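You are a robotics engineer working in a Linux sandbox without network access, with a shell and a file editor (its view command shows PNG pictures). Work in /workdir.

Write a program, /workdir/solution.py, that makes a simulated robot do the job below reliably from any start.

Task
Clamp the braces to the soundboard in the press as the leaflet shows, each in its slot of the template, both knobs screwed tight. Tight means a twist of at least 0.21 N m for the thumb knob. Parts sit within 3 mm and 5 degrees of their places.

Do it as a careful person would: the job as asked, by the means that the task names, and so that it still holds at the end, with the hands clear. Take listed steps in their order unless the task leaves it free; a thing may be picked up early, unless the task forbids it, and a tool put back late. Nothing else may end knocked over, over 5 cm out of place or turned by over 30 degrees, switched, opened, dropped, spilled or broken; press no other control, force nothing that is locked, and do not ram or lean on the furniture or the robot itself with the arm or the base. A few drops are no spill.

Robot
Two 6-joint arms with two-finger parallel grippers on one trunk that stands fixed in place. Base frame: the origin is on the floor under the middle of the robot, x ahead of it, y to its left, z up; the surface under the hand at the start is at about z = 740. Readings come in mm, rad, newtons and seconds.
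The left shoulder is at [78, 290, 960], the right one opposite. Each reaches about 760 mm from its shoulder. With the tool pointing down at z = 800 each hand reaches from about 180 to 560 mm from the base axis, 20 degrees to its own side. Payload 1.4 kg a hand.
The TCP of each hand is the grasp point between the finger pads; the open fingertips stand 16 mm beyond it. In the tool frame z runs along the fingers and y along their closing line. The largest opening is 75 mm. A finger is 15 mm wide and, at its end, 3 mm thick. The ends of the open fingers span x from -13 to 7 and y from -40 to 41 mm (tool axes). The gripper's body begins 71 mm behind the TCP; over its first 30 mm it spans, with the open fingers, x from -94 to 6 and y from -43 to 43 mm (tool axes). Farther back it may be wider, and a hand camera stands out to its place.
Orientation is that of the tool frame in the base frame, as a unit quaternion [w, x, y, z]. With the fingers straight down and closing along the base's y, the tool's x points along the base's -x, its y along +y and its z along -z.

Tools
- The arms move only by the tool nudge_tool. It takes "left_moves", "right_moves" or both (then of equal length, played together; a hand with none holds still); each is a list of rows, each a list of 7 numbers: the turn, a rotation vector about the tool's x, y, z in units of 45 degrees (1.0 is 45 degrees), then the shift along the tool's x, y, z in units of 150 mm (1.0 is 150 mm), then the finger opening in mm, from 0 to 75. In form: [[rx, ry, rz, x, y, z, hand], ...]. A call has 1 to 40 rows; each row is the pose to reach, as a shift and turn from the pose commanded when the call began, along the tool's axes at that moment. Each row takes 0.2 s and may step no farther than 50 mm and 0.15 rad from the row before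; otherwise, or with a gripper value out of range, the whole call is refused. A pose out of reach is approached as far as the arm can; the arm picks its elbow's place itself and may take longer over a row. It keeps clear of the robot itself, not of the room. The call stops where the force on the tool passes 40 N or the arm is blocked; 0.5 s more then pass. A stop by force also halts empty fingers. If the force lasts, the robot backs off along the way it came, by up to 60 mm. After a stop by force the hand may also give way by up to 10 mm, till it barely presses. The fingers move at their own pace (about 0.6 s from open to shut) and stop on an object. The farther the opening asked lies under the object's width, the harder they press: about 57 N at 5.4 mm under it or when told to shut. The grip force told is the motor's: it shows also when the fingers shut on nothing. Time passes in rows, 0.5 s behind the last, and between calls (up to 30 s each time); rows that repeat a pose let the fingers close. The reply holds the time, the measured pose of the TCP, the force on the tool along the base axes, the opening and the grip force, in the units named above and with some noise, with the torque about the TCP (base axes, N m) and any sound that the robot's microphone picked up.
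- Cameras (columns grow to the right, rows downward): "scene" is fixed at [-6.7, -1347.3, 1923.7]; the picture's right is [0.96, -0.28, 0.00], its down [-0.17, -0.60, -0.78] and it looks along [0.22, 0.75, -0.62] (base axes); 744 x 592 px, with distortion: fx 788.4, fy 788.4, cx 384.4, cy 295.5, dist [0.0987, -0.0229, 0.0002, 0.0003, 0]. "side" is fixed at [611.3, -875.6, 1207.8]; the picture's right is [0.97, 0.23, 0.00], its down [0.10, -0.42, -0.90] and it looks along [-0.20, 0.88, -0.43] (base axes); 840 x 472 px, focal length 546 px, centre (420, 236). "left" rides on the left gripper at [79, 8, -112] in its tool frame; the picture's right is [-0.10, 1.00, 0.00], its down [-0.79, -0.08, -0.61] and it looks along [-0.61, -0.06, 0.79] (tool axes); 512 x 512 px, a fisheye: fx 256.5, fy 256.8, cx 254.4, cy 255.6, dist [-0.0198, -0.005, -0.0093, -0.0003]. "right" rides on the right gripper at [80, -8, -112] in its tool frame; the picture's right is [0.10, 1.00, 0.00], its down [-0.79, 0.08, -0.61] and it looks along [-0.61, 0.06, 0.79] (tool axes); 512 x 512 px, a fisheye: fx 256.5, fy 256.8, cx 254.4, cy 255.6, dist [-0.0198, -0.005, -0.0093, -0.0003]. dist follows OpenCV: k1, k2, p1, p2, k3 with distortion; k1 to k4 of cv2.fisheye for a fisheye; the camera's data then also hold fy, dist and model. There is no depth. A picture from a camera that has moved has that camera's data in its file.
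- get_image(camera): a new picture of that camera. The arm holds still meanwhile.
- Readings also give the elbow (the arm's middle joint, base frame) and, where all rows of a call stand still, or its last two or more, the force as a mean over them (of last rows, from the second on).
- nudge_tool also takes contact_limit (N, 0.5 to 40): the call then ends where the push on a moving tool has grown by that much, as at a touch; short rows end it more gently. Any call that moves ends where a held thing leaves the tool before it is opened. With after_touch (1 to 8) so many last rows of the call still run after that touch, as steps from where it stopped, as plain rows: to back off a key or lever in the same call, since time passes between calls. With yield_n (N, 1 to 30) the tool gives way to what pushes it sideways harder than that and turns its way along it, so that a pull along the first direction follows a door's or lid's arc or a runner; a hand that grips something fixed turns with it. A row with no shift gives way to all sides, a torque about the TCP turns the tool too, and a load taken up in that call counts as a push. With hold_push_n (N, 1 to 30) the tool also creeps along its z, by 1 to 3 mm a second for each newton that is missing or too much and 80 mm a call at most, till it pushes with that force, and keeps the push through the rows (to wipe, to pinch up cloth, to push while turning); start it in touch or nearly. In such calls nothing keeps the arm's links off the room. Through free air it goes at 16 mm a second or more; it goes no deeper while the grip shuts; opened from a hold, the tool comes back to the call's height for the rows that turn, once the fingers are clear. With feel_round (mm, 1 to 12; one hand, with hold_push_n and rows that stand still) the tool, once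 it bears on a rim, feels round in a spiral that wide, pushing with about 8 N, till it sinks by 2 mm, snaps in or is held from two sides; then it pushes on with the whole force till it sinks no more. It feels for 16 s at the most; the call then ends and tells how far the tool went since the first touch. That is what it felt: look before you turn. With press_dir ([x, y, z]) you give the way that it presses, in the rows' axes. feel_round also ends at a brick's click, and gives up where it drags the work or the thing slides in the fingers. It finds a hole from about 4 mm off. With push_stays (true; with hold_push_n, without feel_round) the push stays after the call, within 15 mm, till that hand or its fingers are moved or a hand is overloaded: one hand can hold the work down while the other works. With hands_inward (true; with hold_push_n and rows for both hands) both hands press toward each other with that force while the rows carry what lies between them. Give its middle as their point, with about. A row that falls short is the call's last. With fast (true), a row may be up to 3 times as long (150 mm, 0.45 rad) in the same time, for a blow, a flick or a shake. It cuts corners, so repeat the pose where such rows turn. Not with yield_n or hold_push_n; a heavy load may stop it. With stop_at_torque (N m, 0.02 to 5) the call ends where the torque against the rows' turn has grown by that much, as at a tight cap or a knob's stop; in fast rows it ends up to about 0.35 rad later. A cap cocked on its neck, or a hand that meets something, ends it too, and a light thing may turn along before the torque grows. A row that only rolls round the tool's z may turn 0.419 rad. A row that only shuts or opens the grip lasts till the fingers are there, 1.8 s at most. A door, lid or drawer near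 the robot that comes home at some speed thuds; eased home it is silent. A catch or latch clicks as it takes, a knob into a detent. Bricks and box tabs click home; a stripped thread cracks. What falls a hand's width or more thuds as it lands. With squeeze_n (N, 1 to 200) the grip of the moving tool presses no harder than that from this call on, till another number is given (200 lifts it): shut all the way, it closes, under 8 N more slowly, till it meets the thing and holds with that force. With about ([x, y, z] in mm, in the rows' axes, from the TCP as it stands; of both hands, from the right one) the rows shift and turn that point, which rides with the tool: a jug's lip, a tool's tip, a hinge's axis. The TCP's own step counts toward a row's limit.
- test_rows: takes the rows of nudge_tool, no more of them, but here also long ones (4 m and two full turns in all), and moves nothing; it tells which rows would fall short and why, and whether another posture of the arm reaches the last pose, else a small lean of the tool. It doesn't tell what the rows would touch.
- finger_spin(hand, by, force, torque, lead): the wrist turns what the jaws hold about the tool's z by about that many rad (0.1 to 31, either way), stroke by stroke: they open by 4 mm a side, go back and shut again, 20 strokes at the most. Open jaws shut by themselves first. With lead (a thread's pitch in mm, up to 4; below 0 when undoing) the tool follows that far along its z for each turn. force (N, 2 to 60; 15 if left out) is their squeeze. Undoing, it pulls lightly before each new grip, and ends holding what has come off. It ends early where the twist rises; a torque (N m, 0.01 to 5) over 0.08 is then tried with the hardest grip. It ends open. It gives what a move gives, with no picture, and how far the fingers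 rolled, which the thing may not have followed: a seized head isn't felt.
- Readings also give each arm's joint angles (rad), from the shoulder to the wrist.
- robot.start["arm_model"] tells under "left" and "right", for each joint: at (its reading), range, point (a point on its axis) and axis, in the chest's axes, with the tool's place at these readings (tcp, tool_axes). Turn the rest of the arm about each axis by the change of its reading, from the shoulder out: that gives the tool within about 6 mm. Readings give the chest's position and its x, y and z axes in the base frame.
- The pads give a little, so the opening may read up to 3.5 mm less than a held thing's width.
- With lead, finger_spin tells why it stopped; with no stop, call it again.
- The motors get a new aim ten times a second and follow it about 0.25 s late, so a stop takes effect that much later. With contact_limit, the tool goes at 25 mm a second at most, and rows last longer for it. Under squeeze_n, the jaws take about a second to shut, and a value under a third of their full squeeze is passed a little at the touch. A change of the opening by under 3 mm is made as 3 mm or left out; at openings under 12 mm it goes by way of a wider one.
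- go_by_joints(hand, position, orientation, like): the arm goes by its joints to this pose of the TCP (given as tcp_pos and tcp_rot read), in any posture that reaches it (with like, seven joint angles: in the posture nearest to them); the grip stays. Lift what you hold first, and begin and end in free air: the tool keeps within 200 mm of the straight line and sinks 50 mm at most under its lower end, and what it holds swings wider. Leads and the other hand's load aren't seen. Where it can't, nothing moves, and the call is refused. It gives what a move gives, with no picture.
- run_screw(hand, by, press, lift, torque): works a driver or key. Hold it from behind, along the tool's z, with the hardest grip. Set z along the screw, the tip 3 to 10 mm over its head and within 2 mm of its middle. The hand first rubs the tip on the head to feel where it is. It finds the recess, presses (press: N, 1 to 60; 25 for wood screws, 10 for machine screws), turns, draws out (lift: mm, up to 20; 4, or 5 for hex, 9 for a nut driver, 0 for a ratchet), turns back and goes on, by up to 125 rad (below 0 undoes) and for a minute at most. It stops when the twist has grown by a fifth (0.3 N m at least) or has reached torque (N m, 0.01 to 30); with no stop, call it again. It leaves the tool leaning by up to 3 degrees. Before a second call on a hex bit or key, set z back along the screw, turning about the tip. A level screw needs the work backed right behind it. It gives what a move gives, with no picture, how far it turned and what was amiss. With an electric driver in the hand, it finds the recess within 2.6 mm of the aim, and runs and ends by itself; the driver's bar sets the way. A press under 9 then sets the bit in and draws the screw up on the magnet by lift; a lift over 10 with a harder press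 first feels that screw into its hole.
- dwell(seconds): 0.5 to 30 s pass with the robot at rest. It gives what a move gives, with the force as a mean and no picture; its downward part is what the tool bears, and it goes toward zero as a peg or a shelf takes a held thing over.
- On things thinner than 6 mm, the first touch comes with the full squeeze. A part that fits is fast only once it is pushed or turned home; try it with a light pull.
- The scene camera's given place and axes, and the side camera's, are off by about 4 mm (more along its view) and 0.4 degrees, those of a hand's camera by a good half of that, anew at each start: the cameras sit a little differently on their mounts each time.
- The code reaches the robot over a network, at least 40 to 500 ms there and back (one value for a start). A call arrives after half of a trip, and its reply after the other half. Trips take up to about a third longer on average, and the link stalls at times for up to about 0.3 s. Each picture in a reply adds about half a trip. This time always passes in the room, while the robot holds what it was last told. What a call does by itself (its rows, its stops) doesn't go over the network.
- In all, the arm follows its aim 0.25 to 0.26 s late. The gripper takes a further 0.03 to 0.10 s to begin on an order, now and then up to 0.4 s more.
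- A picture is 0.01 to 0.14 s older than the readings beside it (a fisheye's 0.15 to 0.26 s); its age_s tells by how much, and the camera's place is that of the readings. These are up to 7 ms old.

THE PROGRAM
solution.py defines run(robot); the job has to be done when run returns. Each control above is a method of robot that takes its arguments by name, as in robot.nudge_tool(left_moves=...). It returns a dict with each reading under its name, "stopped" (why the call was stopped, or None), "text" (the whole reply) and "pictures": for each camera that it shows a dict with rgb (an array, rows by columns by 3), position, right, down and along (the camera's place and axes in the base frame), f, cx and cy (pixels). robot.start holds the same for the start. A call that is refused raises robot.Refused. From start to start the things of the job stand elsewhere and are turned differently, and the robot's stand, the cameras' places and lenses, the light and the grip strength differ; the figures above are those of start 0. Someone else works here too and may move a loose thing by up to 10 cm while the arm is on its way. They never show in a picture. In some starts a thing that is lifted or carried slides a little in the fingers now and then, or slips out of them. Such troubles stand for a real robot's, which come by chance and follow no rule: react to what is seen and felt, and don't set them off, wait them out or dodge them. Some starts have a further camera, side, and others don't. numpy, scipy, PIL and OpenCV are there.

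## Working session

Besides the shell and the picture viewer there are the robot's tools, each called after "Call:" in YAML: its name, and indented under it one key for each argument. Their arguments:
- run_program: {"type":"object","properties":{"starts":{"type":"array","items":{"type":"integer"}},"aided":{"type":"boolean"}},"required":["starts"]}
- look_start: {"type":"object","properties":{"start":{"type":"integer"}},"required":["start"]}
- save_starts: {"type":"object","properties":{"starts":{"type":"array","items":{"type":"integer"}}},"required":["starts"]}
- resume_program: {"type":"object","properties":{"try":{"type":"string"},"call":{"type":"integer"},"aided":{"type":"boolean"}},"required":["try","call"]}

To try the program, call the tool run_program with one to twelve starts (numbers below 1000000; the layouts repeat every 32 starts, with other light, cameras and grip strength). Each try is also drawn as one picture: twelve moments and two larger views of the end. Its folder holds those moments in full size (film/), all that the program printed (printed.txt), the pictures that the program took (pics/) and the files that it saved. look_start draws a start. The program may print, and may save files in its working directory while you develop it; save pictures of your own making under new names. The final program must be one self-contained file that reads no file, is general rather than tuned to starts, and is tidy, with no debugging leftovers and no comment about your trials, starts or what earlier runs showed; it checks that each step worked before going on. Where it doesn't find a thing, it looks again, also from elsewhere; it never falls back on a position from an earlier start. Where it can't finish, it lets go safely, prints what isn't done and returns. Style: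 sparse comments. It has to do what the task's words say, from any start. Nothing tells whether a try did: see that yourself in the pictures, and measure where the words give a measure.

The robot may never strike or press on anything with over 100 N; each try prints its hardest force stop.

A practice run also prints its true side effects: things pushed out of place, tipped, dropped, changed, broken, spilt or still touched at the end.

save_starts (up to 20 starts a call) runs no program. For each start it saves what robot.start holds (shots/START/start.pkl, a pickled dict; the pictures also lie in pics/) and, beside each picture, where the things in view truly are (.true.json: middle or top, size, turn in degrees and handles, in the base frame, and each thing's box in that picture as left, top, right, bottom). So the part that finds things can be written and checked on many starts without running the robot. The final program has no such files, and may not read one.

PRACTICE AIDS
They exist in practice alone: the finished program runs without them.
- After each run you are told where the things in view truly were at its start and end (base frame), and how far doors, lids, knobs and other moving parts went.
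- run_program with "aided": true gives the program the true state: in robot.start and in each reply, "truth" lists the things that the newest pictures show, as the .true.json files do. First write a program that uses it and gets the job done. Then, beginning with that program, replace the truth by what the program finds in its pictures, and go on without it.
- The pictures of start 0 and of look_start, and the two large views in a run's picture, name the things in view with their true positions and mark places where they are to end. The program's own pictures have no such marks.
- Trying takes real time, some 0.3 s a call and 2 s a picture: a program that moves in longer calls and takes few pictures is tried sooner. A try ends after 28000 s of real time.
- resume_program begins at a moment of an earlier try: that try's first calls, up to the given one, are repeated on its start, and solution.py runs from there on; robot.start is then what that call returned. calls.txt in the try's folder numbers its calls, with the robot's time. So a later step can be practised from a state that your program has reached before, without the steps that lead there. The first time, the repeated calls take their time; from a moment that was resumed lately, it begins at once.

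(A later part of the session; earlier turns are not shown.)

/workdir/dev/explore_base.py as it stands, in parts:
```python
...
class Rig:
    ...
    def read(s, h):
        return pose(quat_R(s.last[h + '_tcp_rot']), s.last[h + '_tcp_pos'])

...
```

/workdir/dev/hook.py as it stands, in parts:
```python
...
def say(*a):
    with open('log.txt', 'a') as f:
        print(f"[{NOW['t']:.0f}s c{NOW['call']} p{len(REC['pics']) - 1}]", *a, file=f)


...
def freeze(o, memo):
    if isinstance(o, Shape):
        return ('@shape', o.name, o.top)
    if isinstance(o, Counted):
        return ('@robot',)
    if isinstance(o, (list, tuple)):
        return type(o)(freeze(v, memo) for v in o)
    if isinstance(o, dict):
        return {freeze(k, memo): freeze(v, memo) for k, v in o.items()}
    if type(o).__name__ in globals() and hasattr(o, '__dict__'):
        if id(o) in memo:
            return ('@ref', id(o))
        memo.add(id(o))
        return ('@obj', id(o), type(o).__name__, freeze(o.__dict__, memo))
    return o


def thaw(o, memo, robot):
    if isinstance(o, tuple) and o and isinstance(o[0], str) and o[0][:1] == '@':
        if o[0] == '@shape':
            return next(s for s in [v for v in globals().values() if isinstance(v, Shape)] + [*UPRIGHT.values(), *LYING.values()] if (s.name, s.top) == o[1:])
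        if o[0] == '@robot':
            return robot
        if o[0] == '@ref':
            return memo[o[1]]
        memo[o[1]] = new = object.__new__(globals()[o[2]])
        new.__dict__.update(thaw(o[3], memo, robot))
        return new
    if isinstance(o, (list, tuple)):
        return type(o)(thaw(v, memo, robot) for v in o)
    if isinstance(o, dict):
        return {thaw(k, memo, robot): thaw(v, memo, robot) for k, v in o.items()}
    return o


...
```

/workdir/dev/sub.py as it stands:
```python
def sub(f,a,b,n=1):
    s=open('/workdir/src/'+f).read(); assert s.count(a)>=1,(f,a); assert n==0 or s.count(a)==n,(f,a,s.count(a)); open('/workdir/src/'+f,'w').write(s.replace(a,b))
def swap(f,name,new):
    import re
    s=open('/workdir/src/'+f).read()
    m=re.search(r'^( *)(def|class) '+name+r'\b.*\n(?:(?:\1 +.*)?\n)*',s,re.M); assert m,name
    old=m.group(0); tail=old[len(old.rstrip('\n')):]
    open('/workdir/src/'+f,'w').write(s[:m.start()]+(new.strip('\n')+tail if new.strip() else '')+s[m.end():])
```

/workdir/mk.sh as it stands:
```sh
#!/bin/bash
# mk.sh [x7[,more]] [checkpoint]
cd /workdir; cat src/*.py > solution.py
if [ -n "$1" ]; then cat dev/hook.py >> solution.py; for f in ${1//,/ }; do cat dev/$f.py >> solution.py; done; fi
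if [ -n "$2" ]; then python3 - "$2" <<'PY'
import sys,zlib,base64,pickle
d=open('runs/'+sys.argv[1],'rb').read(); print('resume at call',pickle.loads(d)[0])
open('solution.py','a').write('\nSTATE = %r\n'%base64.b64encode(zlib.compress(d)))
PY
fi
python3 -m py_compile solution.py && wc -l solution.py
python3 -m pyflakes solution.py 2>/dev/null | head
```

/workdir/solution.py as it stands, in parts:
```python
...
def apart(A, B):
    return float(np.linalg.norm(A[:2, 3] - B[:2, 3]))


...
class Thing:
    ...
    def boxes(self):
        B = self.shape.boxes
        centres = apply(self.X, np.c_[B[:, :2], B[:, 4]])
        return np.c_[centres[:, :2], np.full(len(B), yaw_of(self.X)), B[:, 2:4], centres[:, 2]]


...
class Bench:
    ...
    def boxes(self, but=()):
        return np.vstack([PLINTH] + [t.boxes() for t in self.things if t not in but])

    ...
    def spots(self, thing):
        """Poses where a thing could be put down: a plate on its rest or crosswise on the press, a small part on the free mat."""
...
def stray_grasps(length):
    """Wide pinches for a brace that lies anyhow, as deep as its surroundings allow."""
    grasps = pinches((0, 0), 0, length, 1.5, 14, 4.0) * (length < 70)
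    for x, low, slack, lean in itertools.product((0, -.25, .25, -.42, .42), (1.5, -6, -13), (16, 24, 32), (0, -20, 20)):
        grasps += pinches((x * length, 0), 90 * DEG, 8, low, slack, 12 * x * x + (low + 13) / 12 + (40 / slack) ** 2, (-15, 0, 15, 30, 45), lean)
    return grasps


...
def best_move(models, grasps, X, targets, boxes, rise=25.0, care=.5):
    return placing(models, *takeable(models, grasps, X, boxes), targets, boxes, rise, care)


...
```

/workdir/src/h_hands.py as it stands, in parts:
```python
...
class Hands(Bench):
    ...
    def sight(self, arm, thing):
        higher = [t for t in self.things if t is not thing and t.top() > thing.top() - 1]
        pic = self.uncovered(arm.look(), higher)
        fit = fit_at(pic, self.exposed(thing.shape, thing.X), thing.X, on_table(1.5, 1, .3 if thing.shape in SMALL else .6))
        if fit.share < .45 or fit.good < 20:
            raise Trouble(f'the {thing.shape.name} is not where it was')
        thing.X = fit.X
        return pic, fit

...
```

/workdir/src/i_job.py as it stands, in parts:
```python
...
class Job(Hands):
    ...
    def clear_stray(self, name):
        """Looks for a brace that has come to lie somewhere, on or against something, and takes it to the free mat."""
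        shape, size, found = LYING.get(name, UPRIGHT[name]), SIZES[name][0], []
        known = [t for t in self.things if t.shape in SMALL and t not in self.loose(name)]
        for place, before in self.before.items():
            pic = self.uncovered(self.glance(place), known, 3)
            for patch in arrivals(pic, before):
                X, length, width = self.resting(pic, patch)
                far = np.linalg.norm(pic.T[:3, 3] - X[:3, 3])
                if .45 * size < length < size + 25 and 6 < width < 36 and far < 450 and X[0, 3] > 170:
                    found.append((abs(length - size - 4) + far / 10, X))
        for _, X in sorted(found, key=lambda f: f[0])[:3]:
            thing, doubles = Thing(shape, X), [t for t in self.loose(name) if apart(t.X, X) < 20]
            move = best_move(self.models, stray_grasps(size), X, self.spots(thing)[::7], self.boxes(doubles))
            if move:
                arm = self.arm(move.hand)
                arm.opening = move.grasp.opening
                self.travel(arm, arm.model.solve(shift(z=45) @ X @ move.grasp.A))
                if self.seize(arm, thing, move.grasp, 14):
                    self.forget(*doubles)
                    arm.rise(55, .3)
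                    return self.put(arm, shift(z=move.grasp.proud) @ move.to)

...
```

Call:
run_program:
  starts: [3,5,9,10,13,16,17,19,22,25]
  aided: true

```text
start 3: the program ran to its end; ended at 324 s after 167 calls; force stops 0; side effects: none; picture: runs/045_start3/film.png
truly, at the start (base frame, mm): spruce soundboard middle [548.0, 189.0, 765.0], turned -176.0 degrees; orange template middle [460.0, -369.0, 767.0], turned 180.0 degrees; cross brace middle [393.0, -644.0, 748.0], turned -123.0 degrees; cross brace middle [307.0, -350.0, 748.0], turned 102.0 degrees; tail block middle [275.0, -480.0, 748.0], turned -100.0 degrees; fan brace middle [679.0, -385.0, 748.0], turned 24.0 degrees; fan brace middle [520.0, -441.0, 748.0], turned -7.0 degrees; fan brace middle [605.0, -583.0, 748.0], turned -141.0 degrees; clear caul middle [352.0, -107.0, 757.0], turned -89.0 degrees; thumb knob middle [315.0, 230.0, 748.0], turned 57.0 degrees; thumb knob middle [352.0, 366.0, 748.0], turned 32.0 degrees; template rest middle [445.0, -368.0, 752.0], turned -90.0 degrees; brace holder middle [454.0, -502.0, 743.0], turned -90.0 degrees; press base middle [535.0, -110.0, 774.0], turned -90.0 degrees; soundboard rest middle [533.0, 188.0, 752.0], turned -86.0 degrees
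truly, at the end (base frame, mm): spruce soundboard middle [535.0, -111.0, 765.0], turned -90.0 degrees; orange template middle [536.0, -110.0, 770.0], turned -90.0 degrees; cross brace middle [393.0, -644.0, 748.0], turned -123.0 degrees; cross brace middle [307.0, -350.0, 748.0], turned 102.0 degrees; tail block middle [275.0, -480.0, 748.0], turned -100.0 degrees; fan brace middle [679.0, -385.0, 748.0], turned 24.0 degrees; fan brace middle [520.0, -441.0, 748.0], turned -7.0 degrees; fan brace middle [605.0, -583.0, 748.0], turned -141.0 degrees; clear caul middle [352.0, -107.0, 757.0], turned -89.0 degrees; thumb knob middle [315.0, 230.0, 748.0], turned 57.0 degrees; thumb knob middle [352.0, 366.0, 748.0], turned 32.0 degrees; brace holder middle [454.0, -502.0, 743.0], turned -90.0 degrees; template rest middle [445.0, -368.0, 752.0], turned -90.0 degrees; tape measure middle [860.0, 410.0, 773.0], turned -140.0 degrees; soundboard rest middle [533.0, 188.0, 752.0], turned -86.0 degrees
crash

start 5: the program ran to its end; ended at 355 s after 170 calls; force stops 0; side effects: none; picture: runs/045_start5/film.png
truly, at the start (base frame, mm): spruce soundboard middle [540.0, 373.0, 765.0], turned 179.0 degrees; orange template middle [464.0, -202.0, 767.0], turned -180.0 degrees; cross brace middle [420.0, -296.0, 748.0], turned 6.0 degrees; cross brace middle [557.0, -489.0, 748.0], turned -129.0 degrees; tail block middle [712.0, -337.0, 748.0], turned 11.0 degrees; fan brace middle [650.0, -159.0, 748.0], turned -88.0 degrees; fan brace middle [549.0, -413.0, 743.0], turned 14.0 degrees; fan brace middle [392.0, -448.0, 748.0], turned 170.0 degrees; clear caul middle [358.0, 38.0, 757.0], turned -94.0 degrees; thumb knob middle [317.0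, 381.0, 748.0], turned -120.0 degrees; thumb knob middle [345.0, 264.0, 748.0], turned 141.0 degrees; press base middle [535.0, 40.0, 774.0], turned -90.0 degrees; brace holder middle [454.0, -352.0, 743.0], turned -90.0 degrees; template rest middle [449.0, -201.0, 752.0], turned -90.0 degrees; soundboard rest middle [525.0, 373.0, 752.0], turned -91.0 degrees
truly, at the end (base frame, mm): spruce soundboard middle [535.0, 40.0, 765.0], turned -90.0 degrees; orange template middle [536.0, 40.0, 770.0], turned -90.0 degrees; cross brace middle [420.0, -296.0, 748.0], turned 6.0 degrees; cross brace middle [557.0, -489.0, 748.0], turned -129.0 degrees; tail block middle [712.0, -337.0, 748.0], turned 11.0 degrees; fan brace middle [650.0, -159.0, 748.0], turned -88.0 degrees; fan brace middle [549.0, -413.0, 743.0], turned 14.0 degrees; fan brace middle [392.0, -448.0, 748.0], turned 170.0 degrees; clear caul middle [358.0, 38.0, 757.0], turned -94.0 degrees; thumb knob middle [317.0, 381.0, 748.0], turned -120.0 degrees; thumb knob middle [345.0, 264.0, 748.0], turned 141.0 degrees; soundboard rest middle [525.0, 373.0, 752.0], turned -91.0 degrees; brace holder middle [454.0, -352.0, 743.0], turned -90.0 degrees; tape measure middle [860.0, 560.0, 773.0], turned -140.0 degrees; template rest middle [449.0, -201.0, 752.0], turned -90.0 degrees; press base middle [535.0, 40.0, 774.0], turned -90.0 degrees
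crash

start 9: the program ran to its end; ended at 302 s after 164 calls; force stops 0; side effects: none; picture: runs/045_start9/film.png
truly, at the start (base frame, mm): spruce soundboard middle [478.0, 330.0, 765.0], turned 176.0 degrees; orange template middle [460.0, -219.0, 767.0], turned 180.0 degrees; cross brace middle [308.0, -213.0, 748.0], turned -40.0 degrees; cross brace middle [509.0, -295.0, 748.0], turned -167.0 degrees; tail block middle [418.0, -481.0, 748.0], turned -163.0 degrees; fan brace middle [623.0, -160.0, 748.0], turned -37.0 degrees; fan brace middle [645.0, -456.0, 748.0], turned 174.0 degrees; fan brace middle [662.0, -342.0, 748.0], turned -114.0 degrees; clear caul middle [343.0, 25.0, 757.0], turned -88.0 degrees; thumb knob middle [517.0, 487.0, 748.0], turned 131.0 degrees; thumb knob middle [293.0, 242.0, 748.0], turned 99.0 degrees; soundboard rest middle [463.0, 331.0, 752.0], turned -94.0 degrees; brace holder middle [454.0, -352.0, 743.0], turned -90.0 degrees; template rest middle [445.0, -218.0, 752.0], turned -90.0 degrees
truly, at the end (base frame, mm): spruce soundboard middle [535.0, 39.0, 765.0], turned -90.0 degrees; orange template middle [535.0, 40.0, 770.0], turned -90.0 degrees; cross brace middle [308.0, -213.0, 748.0], turned -40.0 degrees; cross brace middle [509.0, -295.0, 748.0], turned -167.0 degrees; tail block middle [418.0, -481.0, 748.0], turned -163.0 degrees; fan brace middle [623.0, -160.0, 748.0], turned -37.0 degrees; fan brace middle [645.0, -456.0, 748.0], turned 174.0 degrees; fan brace middle [662.0, -342.0, 748.0], turned -114.0 degrees; clear caul middle [343.0, 25.0, 757.0], turned -88.0 degrees; thumb knob middle [517.0, 487.0, 748.0], turned 131.0 degrees; thumb knob middle [293.0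, 242.0, 748.0], turned 99.0 degrees; soundboard rest middle [464.0, 331.0, 752.0], turned -94.0 degrees; tape measure middle [860.0, 560.0, 773.0], turned -140.0 degrees; brace holder middle [454.0, -352.0, 743.0], turned -90.0 degrees; template rest middle [445.0, -218.0, 752.0], turned -90.0 degrees; press base middle [535.0, 40.0, 774.0], turned -90.0 degrees
crash

start 10: the program ran to its end; ended at 278 s after 138 calls; force stops 0; side effects: none; picture: runs/045_start10/film.png
truly, at the start (base frame, mm): spruce soundboard middle [362.0, 376.0, 765.0], turned -179.0 degrees; orange template middle [444.0, -159.0, 767.0], turned -179.0 degrees; cross brace middle [309.0, -428.0, 748.0], turned -77.0 degrees; cross brace middle [272.0, -201.0, 748.0], turned -97.0 degrees; tail block middle [632.0, -276.0, 748.0], turned 113.0 degrees; fan brace middle [398.0, -400.0, 748.0], turned -17.0 degrees; fan brace middle [534.0, -443.0, 748.0], turned -98.0 degrees; fan brace middle [591.0, -396.0, 748.0], turned 113.0 degrees; clear caul middle [311.0, 97.0, 757.0], turned -89.0 degrees; thumb knob middle [541.0, 569.0, 748.0], turned -124.0 degrees; thumb knob middle [442.0, 620.0, 748.0], turned -137.0 degrees; press base middle [485.0, 90.0, 774.0], turned -90.0 degrees; soundboard rest middle [347.0, 375.0, 752.0], turned -89.0 degrees; brace holder middle [404.0, -302.0, 743.0], turned -90.0 degrees; template rest middle [429.0, -159.0, 752.0], turned -89.0 degrees
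truly, at the end (base frame, mm): spruce soundboard middle [485.0, 90.0, 765.0], turned -90.0 degrees; orange template middle [486.0, 89.0, 770.0], turned -90.0 degrees; cross brace middle [309.0, -428.0, 748.0], turned -77.0 degrees; cross brace middle [272.0, -201.0, 748.0], turned -97.0 degrees; tail block middle [632.0, -276.0, 748.0], turned 113.0 degrees; fan brace middle [398.0, -400.0, 748.0], turned -17.0 degrees; fan brace middle [534.0, -443.0, 748.0], turned -98.0 degrees; fan brace middle [591.0, -396.0, 748.0], turned 113.0 degrees; clear caul middle [311.0, 97.0, 757.0], turned -89.0 degrees; thumb knob middle [541.0, 569.0, 748.0], turned -124.0 degrees; thumb knob middle [442.0, 620.0, 748.0], turned -137.0 degrees; soundboard rest middle [347.0, 376.0, 752.0], turned -89.0 degrees; tape measure middle [810.0, 610.0, 773.0], turned -140.0 degrees; brace holder middle [404.0, -302.0, 743.0], turned -90.0 degrees; press base middle [485.0, 90.0, 774.0], turned -90.0 degrees; template rest middle [429.0, -159.0, 752.0], turned -89.0 degrees
crash

start 13: the program ran to its end; ended at 292 s after 155 calls; force stops 0; side effects: none; picture: runs/045_start13/film.png
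truly, at the start (base frame, mm): spruce soundboard middle [505.0, 266.0, 765.0], turned -178.0 degrees; orange template middle [510.0, -269.0, 767.0], turned 180.0 degrees; cross brace middle [652.0, -300.0, 748.0], turned 81.0 degrees; cross brace middle [481.0, -533.0, 748.0], turned -37.0 degrees; tail block middle [355.0, -488.0, 748.0], turned -89.0 degrees; fan brace middle [715.0, -429.0, 748.0], turned -100.0 degrees; fan brace middle [517.0, -423.0, 752.0], turned 0.0 degrees; fan brace middle [712.0, -261.0, 748.0], turned -42.0 degrees; clear caul middle [389.0, -31.0, 757.0], turned -90.0 degrees; thumb knob middle [651.0, 396.0, 748.0], turned 118.0 degrees; thumb knob middle [534.0, 376.0, 748.0], turned 45.0 degrees; soundboard rest middle [490.0, 265.0, 752.0], turned -88.0 degrees; brace holder middle [504.0, -402.0, 743.0], turned -90.0 degrees; template rest middle [495.0, -268.0, 752.0], turned -90.0 degrees
truly, at the end (base frame, mm): spruce soundboard middle [585.0, -11.0, 765.0], turned -90.0 degrees; orange template middle [586.0, -11.0, 770.0], turned -90.0 degrees; cross brace middle [652.0, -300.0, 748.0], turned 81.0 degrees; cross brace middle [481.0, -533.0, 748.0], turned -37.0 degrees; tail block middle [355.0, -488.0, 748.0], turned -89.0 degrees; fan brace middle [715.0, -429.0, 748.0], turned -100.0 degrees; fan brace middle [517.0, -423.0, 752.0], turned 0.0 degrees; fan brace middle [712.0, -261.0, 748.0], turned -42.0 degrees; clear caul middle [389.0, -31.0, 757.0], turned -90.0 degrees; thumb knob middle [651.0, 396.0, 748.0], turned 118.0 degrees; thumb knob middle [534.0, 376.0, 748.0], turned 45.0 degrees; soundboard rest middle [490.0, 265.0, 752.0], turned -88.0 degrees; brace holder middle [504.0, -402.0, 743.0],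 turned -90.0 degrees; tape measure middle [910.0, 510.0, 773.0], turned -140.0 degrees; template rest middle [495.0, -268.0, 752.0], turned -90.0 degrees; leaflet middle [841.0, 113.0, 873.0], turned -82.0 degrees
crash

start 16: the program ran to its end; ended at 262 s after 148 calls; force stops 0; side effects: none; picture: runs/045_start16/film.png
truly, at the start (base frame, mm): spruce soundboard middle [522.0, 282.0, 765.0], turned 174.0 degrees; orange template middle [440.0, -278.0, 767.0], turned 177.0 degrees; cross brace middle [459.0, -562.0, 748.0], turned 20.0 degrees; cross brace middle [515.0, -216.0, 748.0], turned 179.0 degrees; tail block middle [646.0, -497.0, 748.0], turned 115.0 degrees; fan brace middle [456.0, -495.0, 748.0], turned -173.0 degrees; fan brace middle [749.0, -224.0, 748.0], turned 61.0 degrees; fan brace middle [368.0, -482.0, 748.0], turned 51.0 degrees; clear caul middle [337.0, -6.0, 757.0], turned -91.0 degrees; thumb knob middle [542.0, 431.0, 748.0], turned 0.0 degrees; thumb knob middle [384.0, 475.0, 748.0], turned 61.0 degrees; brace holder middle [454.0, -402.0, 743.0], turned -90.0 degrees; soundboard rest middle [507.0, 283.0, 752.0], turned -96.0 degrees; template rest middle [425.0, -277.0, 752.0], turned -93.0 degrees
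truly, at the end (base frame, mm): spruce soundboard middle [535.0, -11.0, 765.0], turned -90.0 degrees; orange template middle [536.0, -10.0, 770.0], turned -90.0 degrees; cross brace middle [459.0, -562.0, 748.0], turned 20.0 degrees; cross brace middle [515.0, -216.0, 748.0], turned 179.0 degrees; tail block middle [646.0, -497.0, 748.0], turned 115.0 degrees; fan brace middle [456.0, -495.0, 748.0], turned -173.0 degrees; fan brace middle [749.0, -224.0, 748.0], turned 61.0 degrees; fan brace middle [368.0, -482.0, 748.0], turned 51.0 degrees; clear caul middle [337.0, -6.0, 757.0], turned -91.0 degrees; thumb knob middle [542.0, 431.0, 748.0], turned 0.0 degrees; thumb knob middle [384.0, 475.0, 748.0], turned 61.0 degrees; soundboard rest middle [507.0, 283.0, 752.0], turned -96.0 degrees; tape measure middle [860.0, 510.0, 773.0], turned -140.0 degrees; brace holder middle [454.0, -402.0, 743.0], turned -90.0 degrees; template rest middle [425.0, -277.0, 752.0], turned -93.0 degrees; leaflet middle [810.0, 41.0, 873.0], turned -90.0 degrees
crash

start 17: the program ran to its end; ended at 318 s after 166 calls; force stops 0; side effects: none; picture: runs/045_start17/film.png
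truly, at the start (base frame, mm): spruce soundboard middle [485.0, 300.0, 765.0], turned 173.0 degrees; orange template middle [517.0, -271.0, 767.0], turned 176.0 degrees; cross brace middle [410.0, -379.0, 752.0], turned -3.0 degrees; cross brace middle [533.0, -202.0, 748.0], turned -10.0 degrees; tail block middle [342.0, -301.0, 748.0], turned -84.0 degrees; fan brace middle [734.0, -400.0, 748.0], turned 70.0 degrees; fan brace middle [653.0, -524.0, 748.0], turned 11.0 degrees; fan brace middle [426.0, -538.0, 748.0], turned -53.0 degrees; clear caul middle [401.0, -16.0, 757.0], turned -93.0 degrees; thumb knob middle [676.0, 473.0, 748.0], turned -9.0 degrees; thumb knob middle [513.0, 489.0, 748.0], turned 3.0 degrees; soundboard rest middle [470.0, 302.0, 752.0], turned -97.0 degrees; brace holder middle [502.0, -405.0, 743.0], turned -93.0 degrees; press base middle [585.0, -10.0, 774.0], turned -90.0 degrees; template rest middle [502.0, -270.0, 752.0], turned -94.0 degrees
truly, at the end (base frame, mm): spruce soundboard middle [585.0, -10.0, 765.0], turned -90.0 degrees; orange template middle [586.0, -10.0, 770.0], turned -90.0 degrees; cross brace middle [410.0, -379.0, 752.0], turned -3.0 degrees; cross brace middle [533.0, -202.0, 748.0], turned -10.0 degrees; tail block middle [342.0, -301.0, 748.0], turned -84.0 degrees; fan brace middle [734.0, -400.0, 748.0], turned 70.0 degrees; fan brace middle [653.0, -524.0, 748.0], turned 11.0 degrees; fan brace middle [426.0, -538.0, 748.0], turned -53.0 degrees; clear caul middle [401.0, -16.0, 757.0], turned -93.0 degrees; thumb knob middle [676.0, 473.0, 748.0], turned -9.0 degrees; thumb knob middle [513.0, 489.0, 748.0], turned 3.0 degrees; soundboard rest middle [471.0, 302.0, 752.0], turned -97.0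 degrees; brace holder middle [502.0, -405.0, 743.0], turned -93.0 degrees; tape measure middle [910.0, 510.0, 773.0], turned -140.0 degrees; template rest middle [502.0, -270.0, 752.0], turned -94.0 degrees
crash

start 19: the program ran to its end; ended at 298 s after 161 calls; force stops 0; side effects: none; picture: runs/045_start19/film.png
truly, at the start (base frame, mm): spruce soundboard middle [418.0, 219.0, 765.0], turned 179.0 degrees; orange template middle [449.0, -311.0, 767.0], turned 179.0 degrees; cross brace middle [414.0, -568.0, 748.0], turned 97.0 degrees; cross brace middle [332.0, -526.0, 748.0], turned -155.0 degrees; tail block middle [593.0, -280.0, 748.0], turned -98.0 degrees; fan brace middle [578.0, -555.0, 748.0], turned -46.0 degrees; fan brace middle [499.0, -582.0, 748.0], turned -86.0 degrees; fan brace middle [612.0, -375.0, 748.0], turned 169.0 degrees; clear caul middle [341.0, -57.0, 757.0], turned -92.0 degrees; thumb knob middle [356.0, 142.0, 748.0], turned 128.0 degrees; thumb knob middle [410.0, 408.0, 748.0], turned -104.0 degrees; template rest middle [434.0, -311.0, 752.0], turned -91.0 degrees; soundboard rest middle [403.0, 219.0, 752.0], turned -91.0 degrees; press base middle [535.0, -60.0, 774.0], turned -90.0 degrees; brace holder middle [454.0, -452.0, 743.0], turned -90.0 degrees
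truly, at the end (base frame, mm): spruce soundboard middle [535.0, -60.0, 765.0], turned -90.0 degrees; orange template middle [536.0, -60.0, 770.0], turned -90.0 degrees; cross brace middle [414.0, -568.0, 748.0], turned 97.0 degrees; cross brace middle [332.0, -526.0, 748.0], turned -155.0 degrees; tail block middle [593.0, -280.0, 748.0], turned -98.0 degrees; fan brace middle [578.0, -555.0, 748.0], turned -46.0 degrees; fan brace middle [499.0, -582.0, 748.0], turned -86.0 degrees; fan brace middle [612.0, -375.0, 748.0], turned 169.0 degrees; clear caul middle [341.0, -57.0, 757.0], turned -92.0 degrees; thumb knob middle [356.0, 142.0, 748.0], turned 128.0 degrees; thumb knob middle [410.0, 408.0, 748.0], turned -104.0 degrees; brace holder middle [454.0, -452.0, 743.0], turned -90.0 degrees; tape measure middle [860.0, 460.0, 773.0], turned -140.0 degrees; template rest middle [434.0, -311.0, 752.0], turned -91.0 degrees; soundboard rest middle [403.0, 219.0, 752.0], turned -91.0 degrees
crash

start 22: the program ran to its end; ended at 251 s after 149 calls; force stops 0; side effects: none; picture: runs/045_start22/film.png
truly, at the start (base frame, mm): spruce soundboard middle [469.0, 363.0, 765.0], turned -177.0 degrees; orange template middle [469.0, -213.0, 767.0], turned 180.0 degrees; cross brace middle [360.0, -331.0, 752.0], turned 0.0 degrees; cross brace middle [310.0, -481.0, 748.0], turned -128.0 degrees; tail block middle [286.0, -163.0, 748.0], turned -173.0 degrees; fan brace middle [478.0, -298.0, 748.0], turned -170.0 degrees; fan brace middle [483.0, -463.0, 748.0], turned 29.0 degrees; fan brace middle [705.0, -389.0, 748.0], turned 52.0 degrees; clear caul middle [367.0, 46.0, 757.0], turned -88.0 degrees; thumb knob middle [391.0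, 519.0, 748.0], turned -140.0 degrees; thumb knob middle [701.0, 283.0, 748.0], turned -120.0 degrees; press base middle [535.0, 40.0, 774.0], turned -90.0 degrees; brace holder middle [454.0, -352.0, 743.0], turned -90.0 degrees; soundboard rest middle [454.0, 362.0, 752.0], turned -87.0 degrees; template rest middle [454.0, -213.0, 752.0], turned -90.0 degrees
truly, at the end (base frame, mm): spruce soundboard middle [535.0, 39.0, 765.0], turned -90.0 degrees; orange template middle [535.0, 40.0, 770.0], turned -90.0 degrees; cross brace middle [360.0, -331.0, 752.0], turned 0.0 degrees; cross brace middle [310.0, -481.0, 748.0], turned -128.0 degrees; tail block middle [286.0, -163.0, 748.0], turned -173.0 degrees; fan brace middle [478.0, -298.0, 748.0], turned -170.0 degrees; fan brace middle [483.0, -463.0, 748.0], turned 29.0 degrees; fan brace middle [705.0, -389.0, 748.0], turned 52.0 degrees; clear caul middle [367.0, 46.0, 757.0], turned -88.0 degrees; thumb knob middle [391.0, 519.0, 748.0], turned -140.0 degrees; thumb knob middle [701.0, 283.0, 748.0], turned -120.0 degrees; soundboard rest middle [454.0, 362.0, 752.0], turned -87.0 degrees; brace holder middle [454.0, -352.0, 743.0], turned -90.0 degrees; tape measure middle [860.0, 560.0, 773.0], turned -140.0 degrees; template rest middle [454.0, -213.0, 752.0], turned -90.0 degrees; press base middle [535.0, 40.0, 774.0], turned -90.0 degrees
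crash

start 25: the program ran to its end; ended at 258 s after 151 calls; force stops 0; side effects: none; picture: runs/045_start25/film.png
truly, at the start (base frame, mm): spruce soundboard middle [401.0, 191.0, 765.0], turned 170.0 degrees; orange template middle [460.0, -369.0, 767.0], turned 180.0 degrees; cross brace middle [307.0, -328.0, 748.0], turned 149.0 degrees; cross brace middle [668.0, -577.0, 748.0], turned 80.0 degrees; tail block middle [474.0, -575.0, 748.0], turned 136.0 degrees; fan brace middle [425.0, -644.0, 748.0], turned 49.0 degrees; fan brace middle [637.0, -337.0, 748.0], turned 77.0 degrees; fan brace middle [388.0, -450.0, 748.0], turned 11.0 degrees; clear caul middle [374.0, -119.0, 757.0], turned -91.0 degrees; thumb knob middle [284.0, -118.0, 748.0], turned 97.0 degrees; thumb knob middle [574.0, 346.0, 748.0], turned -125.0 degrees; soundboard rest middle [386.0, 193.0, 752.0], turned -100.0 degrees; template rest middle [445.0, -368.0, 752.0], turned -90.0 degrees; press base middle [535.0, -110.0, 774.0], turned -90.0 degrees; brace holder middle [454.0, -502.0, 743.0], turned -90.0 degrees
truly, at the end (base frame, mm): spruce soundboard middle [535.0, -110.0, 765.0], turned -90.0 degrees; orange template middle [536.0, -111.0, 770.0], turned -90.0 degrees; cross brace middle [307.0, -328.0, 748.0], turned 149.0 degrees; cross brace middle [668.0, -577.0, 748.0], turned 80.0 degrees; tail block middle [474.0, -575.0, 748.0], turned 136.0 degrees; fan brace middle [425.0, -644.0, 748.0], turned 49.0 degrees; fan brace middle [637.0, -337.0, 748.0], turned 77.0 degrees; fan brace middle [388.0, -450.0, 748.0], turned 11.0 degrees; clear caul middle [374.0, -119.0, 757.0], turned -91.0 degrees; thumb knob middle [284.0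, -118.0, 748.0], turned 97.0 degrees; thumb knob middle [574.0, 346.0, 748.0], turned -125.0 degrees; brace holder middle [454.0, -502.0, 743.0], turned -90.0 degrees; tape measure middle [860.0, 410.0, 773.0], turned -140.0 degrees; template rest middle [445.0, -368.0, 752.0], turned -90.0 degrees; soundboard rest middle [384.0, 193.0, 752.0], turned -100.0 degrees
crash
```

```bash
cd /workdir && python3 dev/drops.py 045 | sed 's/ is not where it was/ moved/g; s/cross brace/cross/g; s/fan brace/fan/g; s/tail block/tail/g; s/DROP //g; s/ z[0-9]*//g; s/ d[0-9]*\]/]/g' | grep '!\|==' | cut -c1-330; grep -h SEIZE runs/045*/log.txt | awk '{print $5}' | sort | uniq -c
```

```text
== 045_start10
== 045_start13
== 045_start16
== 045_start17
== 045_start19
== 045_start22
== 045_start25
   !held thing left tool OK
== 045_start3
== 045_start5
   !held thing left tool OK
== 045_start9
```

```bash
cd /workdir && tail -8 runs/045_start3/log.txt | cut -c1-200; grep -h "scan" runs/045_start10/log.txt | cut -c1-200
```

```text
    self.scan(pic)
    ~~~~~~~~~^^^^^
  File "solution.py", line 2133, in g
    after(self, r, NOW['call'] - c, *a, **k)
    ~~~~~^^^^^^^^^^^^^^^^^^^^^^^^^^^^^^^^^^^
TypeError: <lambda>() missing 1 required positional argument: 'point'

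[324s c167 p55] ## crash
    self.scan(pic)
```

```bash
cd /workdir && grep -n "'scan'" dev/*.py | cut -c1-260
```

```text
dev/hook.py:154:traced(Bench, 'scan', lambda self, r, n, arm, point, *a, **k: say('scan', np.round(point[:2]), [f"{t.shape.name[:4]}{t.shape.top}@{t.X[0, 3]:.0f},{t.X[1, 3]:.0f} {t.trust:.2f}" for t in r]))
```

```bash
cd /workdir && python3 - <<'EOF'
s=open('dev/hook.py').read()
s=s.replace("lambda self, r, n, arm, point, *a, **k: say('scan', np.round(point[:2]), [","lambda self, r, n, pic: say('scan', pic.T[:2, 3].round(), [")
s=s.replace("""    if isinstance(o, Counted):
        return ('@robot',)
""","""    if isinstance(o, Counted):
        return ('@robot',)
    if isinstance(o, Picture):
        return ('@pic', cv2.imencode('.jpg', np.clip(o.img * .8, 0, 255).astype(np.uint8), [1, 95])[1], {k: v for k, v in o.__dict__.items() if k not in ('img', 'rec')})
""")
s=s.replace("""        if o[0] == '@robot':
""","""        if o[0] == '@pic':
            pic = object.__new__(Picture)
            pic.__dict__.update(o[2], img=cv2.imdecode(o[1], 1).astype(np.float32) / .8)
            return pic
        if o[0] == '@robot':
""")
open('dev/hook.py','w').write(s)
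EOF
cat dev/ck.py | head -20; ./mk.sh x7,x14 045_start10/ck_4.pkl; echo "LAST = 6; TRIALS = 4; UMIN = .85; DROPS = {'cross brace': 1}" >> solution.py
```

```text
exec(open('/workdir/dev/plan.py').read().split("if __name__")[0])
_h=open('/workdir/dev/hook.py').read()
class Counted: pass
exec(_h[_h.index('def thaw'):_h.index('def checkpoint')])
def ck(path):
    return thaw(pickle.load(open('/workdir/runs/'+path,'rb'))[1],{},None)
resume at call 107
2291 solution.py
```

Call:
resume_program:
  try: "045_start10"
  call: 107
  aided: true

```text
start 10: the program ran to its end; ended at 551 s after 161 calls; force stops 0; side effects: none; picture: runs/046_start10/film.png
truly, at the start (base frame, mm): spruce soundboard middle [362.0, 376.0, 765.0], turned -179.0 degrees; orange template middle [444.0, -159.0, 767.0], turned -179.0 degrees; cross brace middle [309.0, -428.0, 748.0], turned -77.0 degrees; cross brace middle [272.0, -201.0, 748.0], turned -97.0 degrees; tail block middle [632.0, -276.0, 748.0], turned 113.0 degrees; fan brace middle [398.0, -400.0, 748.0], turned -17.0 degrees; fan brace middle [534.0, -443.0, 748.0], turned -98.0 degrees; fan brace middle [591.0, -396.0, 748.0], turned 113.0 degrees; clear caul middle [311.0, 97.0, 757.0], turned -89.0 degrees; thumb knob middle [541.0, 569.0, 748.0], turned -124.0 degrees; thumb knob middle [442.0, 620.0, 748.0], turned -137.0 degrees; press base middle [485.0, 90.0, 774.0], turned -90.0 degrees; soundboard rest middle [347.0, 375.0, 752.0], turned -89.0 degrees; brace holder middle [404.0, -302.0, 743.0], turned -90.0 degrees; template rest middle [429.0, -159.0, 752.0], turned -89.0 degrees
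truly, at the end (base frame, mm): spruce soundboard middle [485.0, 90.0, 765.0], turned -90.0 degrees; orange template middle [485.0, 90.0, 770.0], turned -90.0 degrees; cross brace middle [485.0, 177.0, 774.0], turned -180.0 degrees; cross brace middle [266.0, 486.0, 748.0], turned 80.0 degrees; tail block middle [632.0, -276.0, 748.0], turned 113.0 degrees; fan brace middle [398.0, -400.0, 748.0], turned -17.0 degrees; fan brace middle [534.0, -443.0, 748.0], turned -98.0 degrees; fan brace middle [591.0, -396.0, 748.0], turned 113.0 degrees; clear caul middle [311.0, 97.0, 757.0], turned -89.0 degrees; thumb knob middle [541.0, 569.0, 748.0], turned -124.0 degrees; thumb knob middle [442.0, 620.0, 748.0], turned -137.0 degrees; soundboard rest middle [347.0, 376.0, 752.0], turned -89.0 degrees; brace holder middle [404.0, -302.0, 743.0], turned -90.0 degrees; template rest middle [429.0, -159.0, 752.0], turned -89.0 degrees
left: [] real 195
```

```bash
cd /workdir && ls runs | tail -1; grep -v "keys\|mend\|rub" runs/046*/log.txt | cut -c1-190 | head -50
```

```text
046_start10
[277s c138 p14] scan [ 270. -463.] ['fan 16@580,-399 0.79', 'fan 16@387,-403 0.82', 'cros16@297,-431 0.82', 'fan 16@524,-446 0.62']
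[277s c138 p14] scan [ 403. -448.] ['fan 16@523,-451 0.86', 'fan 16@580,-403 0.84', 'fan 16@387,-407 0.84', 'tail16@622,-283 0.74']
[277s c138 p14] scan [ 477. -426.] ['fan 16@580,-405 0.90', 'tail16@622,-285 0.77']
[277s c138 p14] scan [ 264. -259.] ['cros16@299,-431 0.86', 'cros16@262,-203 0.87']
[277s c138 p14] scan [ 419. -258.] []
[277s c138 p14] scan [ 452. -268.] ['tail16@624,-283 0.77']
[277s c138 p14] scan [278. -47.] []
[277s c138 p14] scan [374. -91.] []
[277s c138 p14] scan [ 459. -115.] []
[277s c138 p14] scan [262. 242.] []
[277s c138 p14] scan [417. 244.] ['knob17@539,573 0.61']
[277s c138 p14] scan [450. 256.] []
[277s c138 p14] scan [270. 454.] ['knob17@439,623 0.68', 'knob17@538,570 0.62']
[277s c138 p14] scan [400. 443.] ['knob17@538,574 0.73', 'knob17@437,627 0.73']
[277s c138 p14] scan [442. 413.] []
[277s c138 p14] done finding the small parts real 36
[286s c141 p15] scan [ 231. -216.] ['cros16@263,-202 0.88']
[317s c154 p17] took @263,-199 lean 0 cross brace left tilt 25 [ 0.    0.   12.43] span 9.0 width 7.9 calls 12
[325s c156 p17] ## Trouble: the left arm was stopped: test drop of the cross brace at 0.88, [ 263. -203.  797.]
[333s c161 p18] press [478.64  89.08] 89.9 [0.9] [([486, 89, 770], -90, 0)]
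[336s c163 p19] scan [406. 205.] []
[345s c168 p21]    patch [ 636. -141.  740.] 86 144 7 far 478
[345s c168 p21]    patch [668. -80. 740.] 83 63 16 far 535
[345s c168 p21]    patch [ 904. -526.  740.] 91 77 13 far 581
[352s c172 p23]    patch [454.  85. 773.] 155 73 43 far 470
[356s c174 p24]    patch [463.  81. 773.] 153 94 39 far 426
[363s c178 p26]    patch [169.  10. 784.] 160 32 7 far 278
[363s c178 p26]    patch [444.  91. 773.] 173 50 30 far 335
[366s c180 p27]    patch [462.  83. 773.] 156 92 30 far 297
[369s c182 p28]    patch [487.  71. 773.] 130 47 33 far 233
[378s c185 p29]    patch [464.  87. 773.] 154 93 23 far 365
[381s c187 p30]    patch [464.  82. 773.] 154 94 31 far 305
[409s c201 p34]    SEIZE True 12.0 tip [462.  83. 778.] low 1.5 tilt 15 open 40 [([309, -428, 748], -77, 0), ([471, 83, 781], -24, 0)]
[430s c210 p34] put [ -0.    -0.    -1.75 260.   488.   740.  ]
[430s c210 p34] again cross brace [ -0.     0.    -3.13 477.38 182.58 842.88] [([309, -428, 748], -77, 0), ([266, 486, 748], 80, 0)]
[435s c213 p35] scan [ 272. -413.] ['cros16@298,-433 0.81']
[456s c223 p37] took @299,-438 lean 0 cross brace right tilt 0 [ 0.   0.  10.5] span 9.0 width 8.0 calls 10
[477s c232 p37] put [  0.    0.   -1.4 260.  -88.  740. ]
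[501s c242 p39] took @262,-92 lean 0 cross brace left tilt 10 [ 0.    0.   11.34] span 9.0 width 8.0 calls 9
[515s c249 p41]    sound [ 0.18  0.03 -0.74]
[544s c265 p45] proud cross brace 0.6 [0.96, 0.92] [([485, 177, 774], -180, 0)]
[544s c265 p45] done cross brace 1 real 193
[551s c268 p45] ## left: [] real 195
```

```bash
cd /workdir && python3 - <<'EOF'
exec(open('dev/sub.py').read())
sub('i_job.py','''            move = best_move(self.models, stray_grasps(size), X, self.spots(thing)[::7], self.boxes(doubles))
''','''            spots = sorted(self.spots(thing), key=lambda spot: apart(spot, X))[:1200]
            move = best_move(self.models, stray_grasps(size), X, spots, self.boxes(doubles))
''')
EOF
./mk.sh x7,x14; echo "LAST = 11; TRIALS = 7; UMIN = .25; DROPS = {'cross brace': 2, 'fan brace': 1, 'tail block': 2}" >> solution.py
```

```text
2290 solution.py
```

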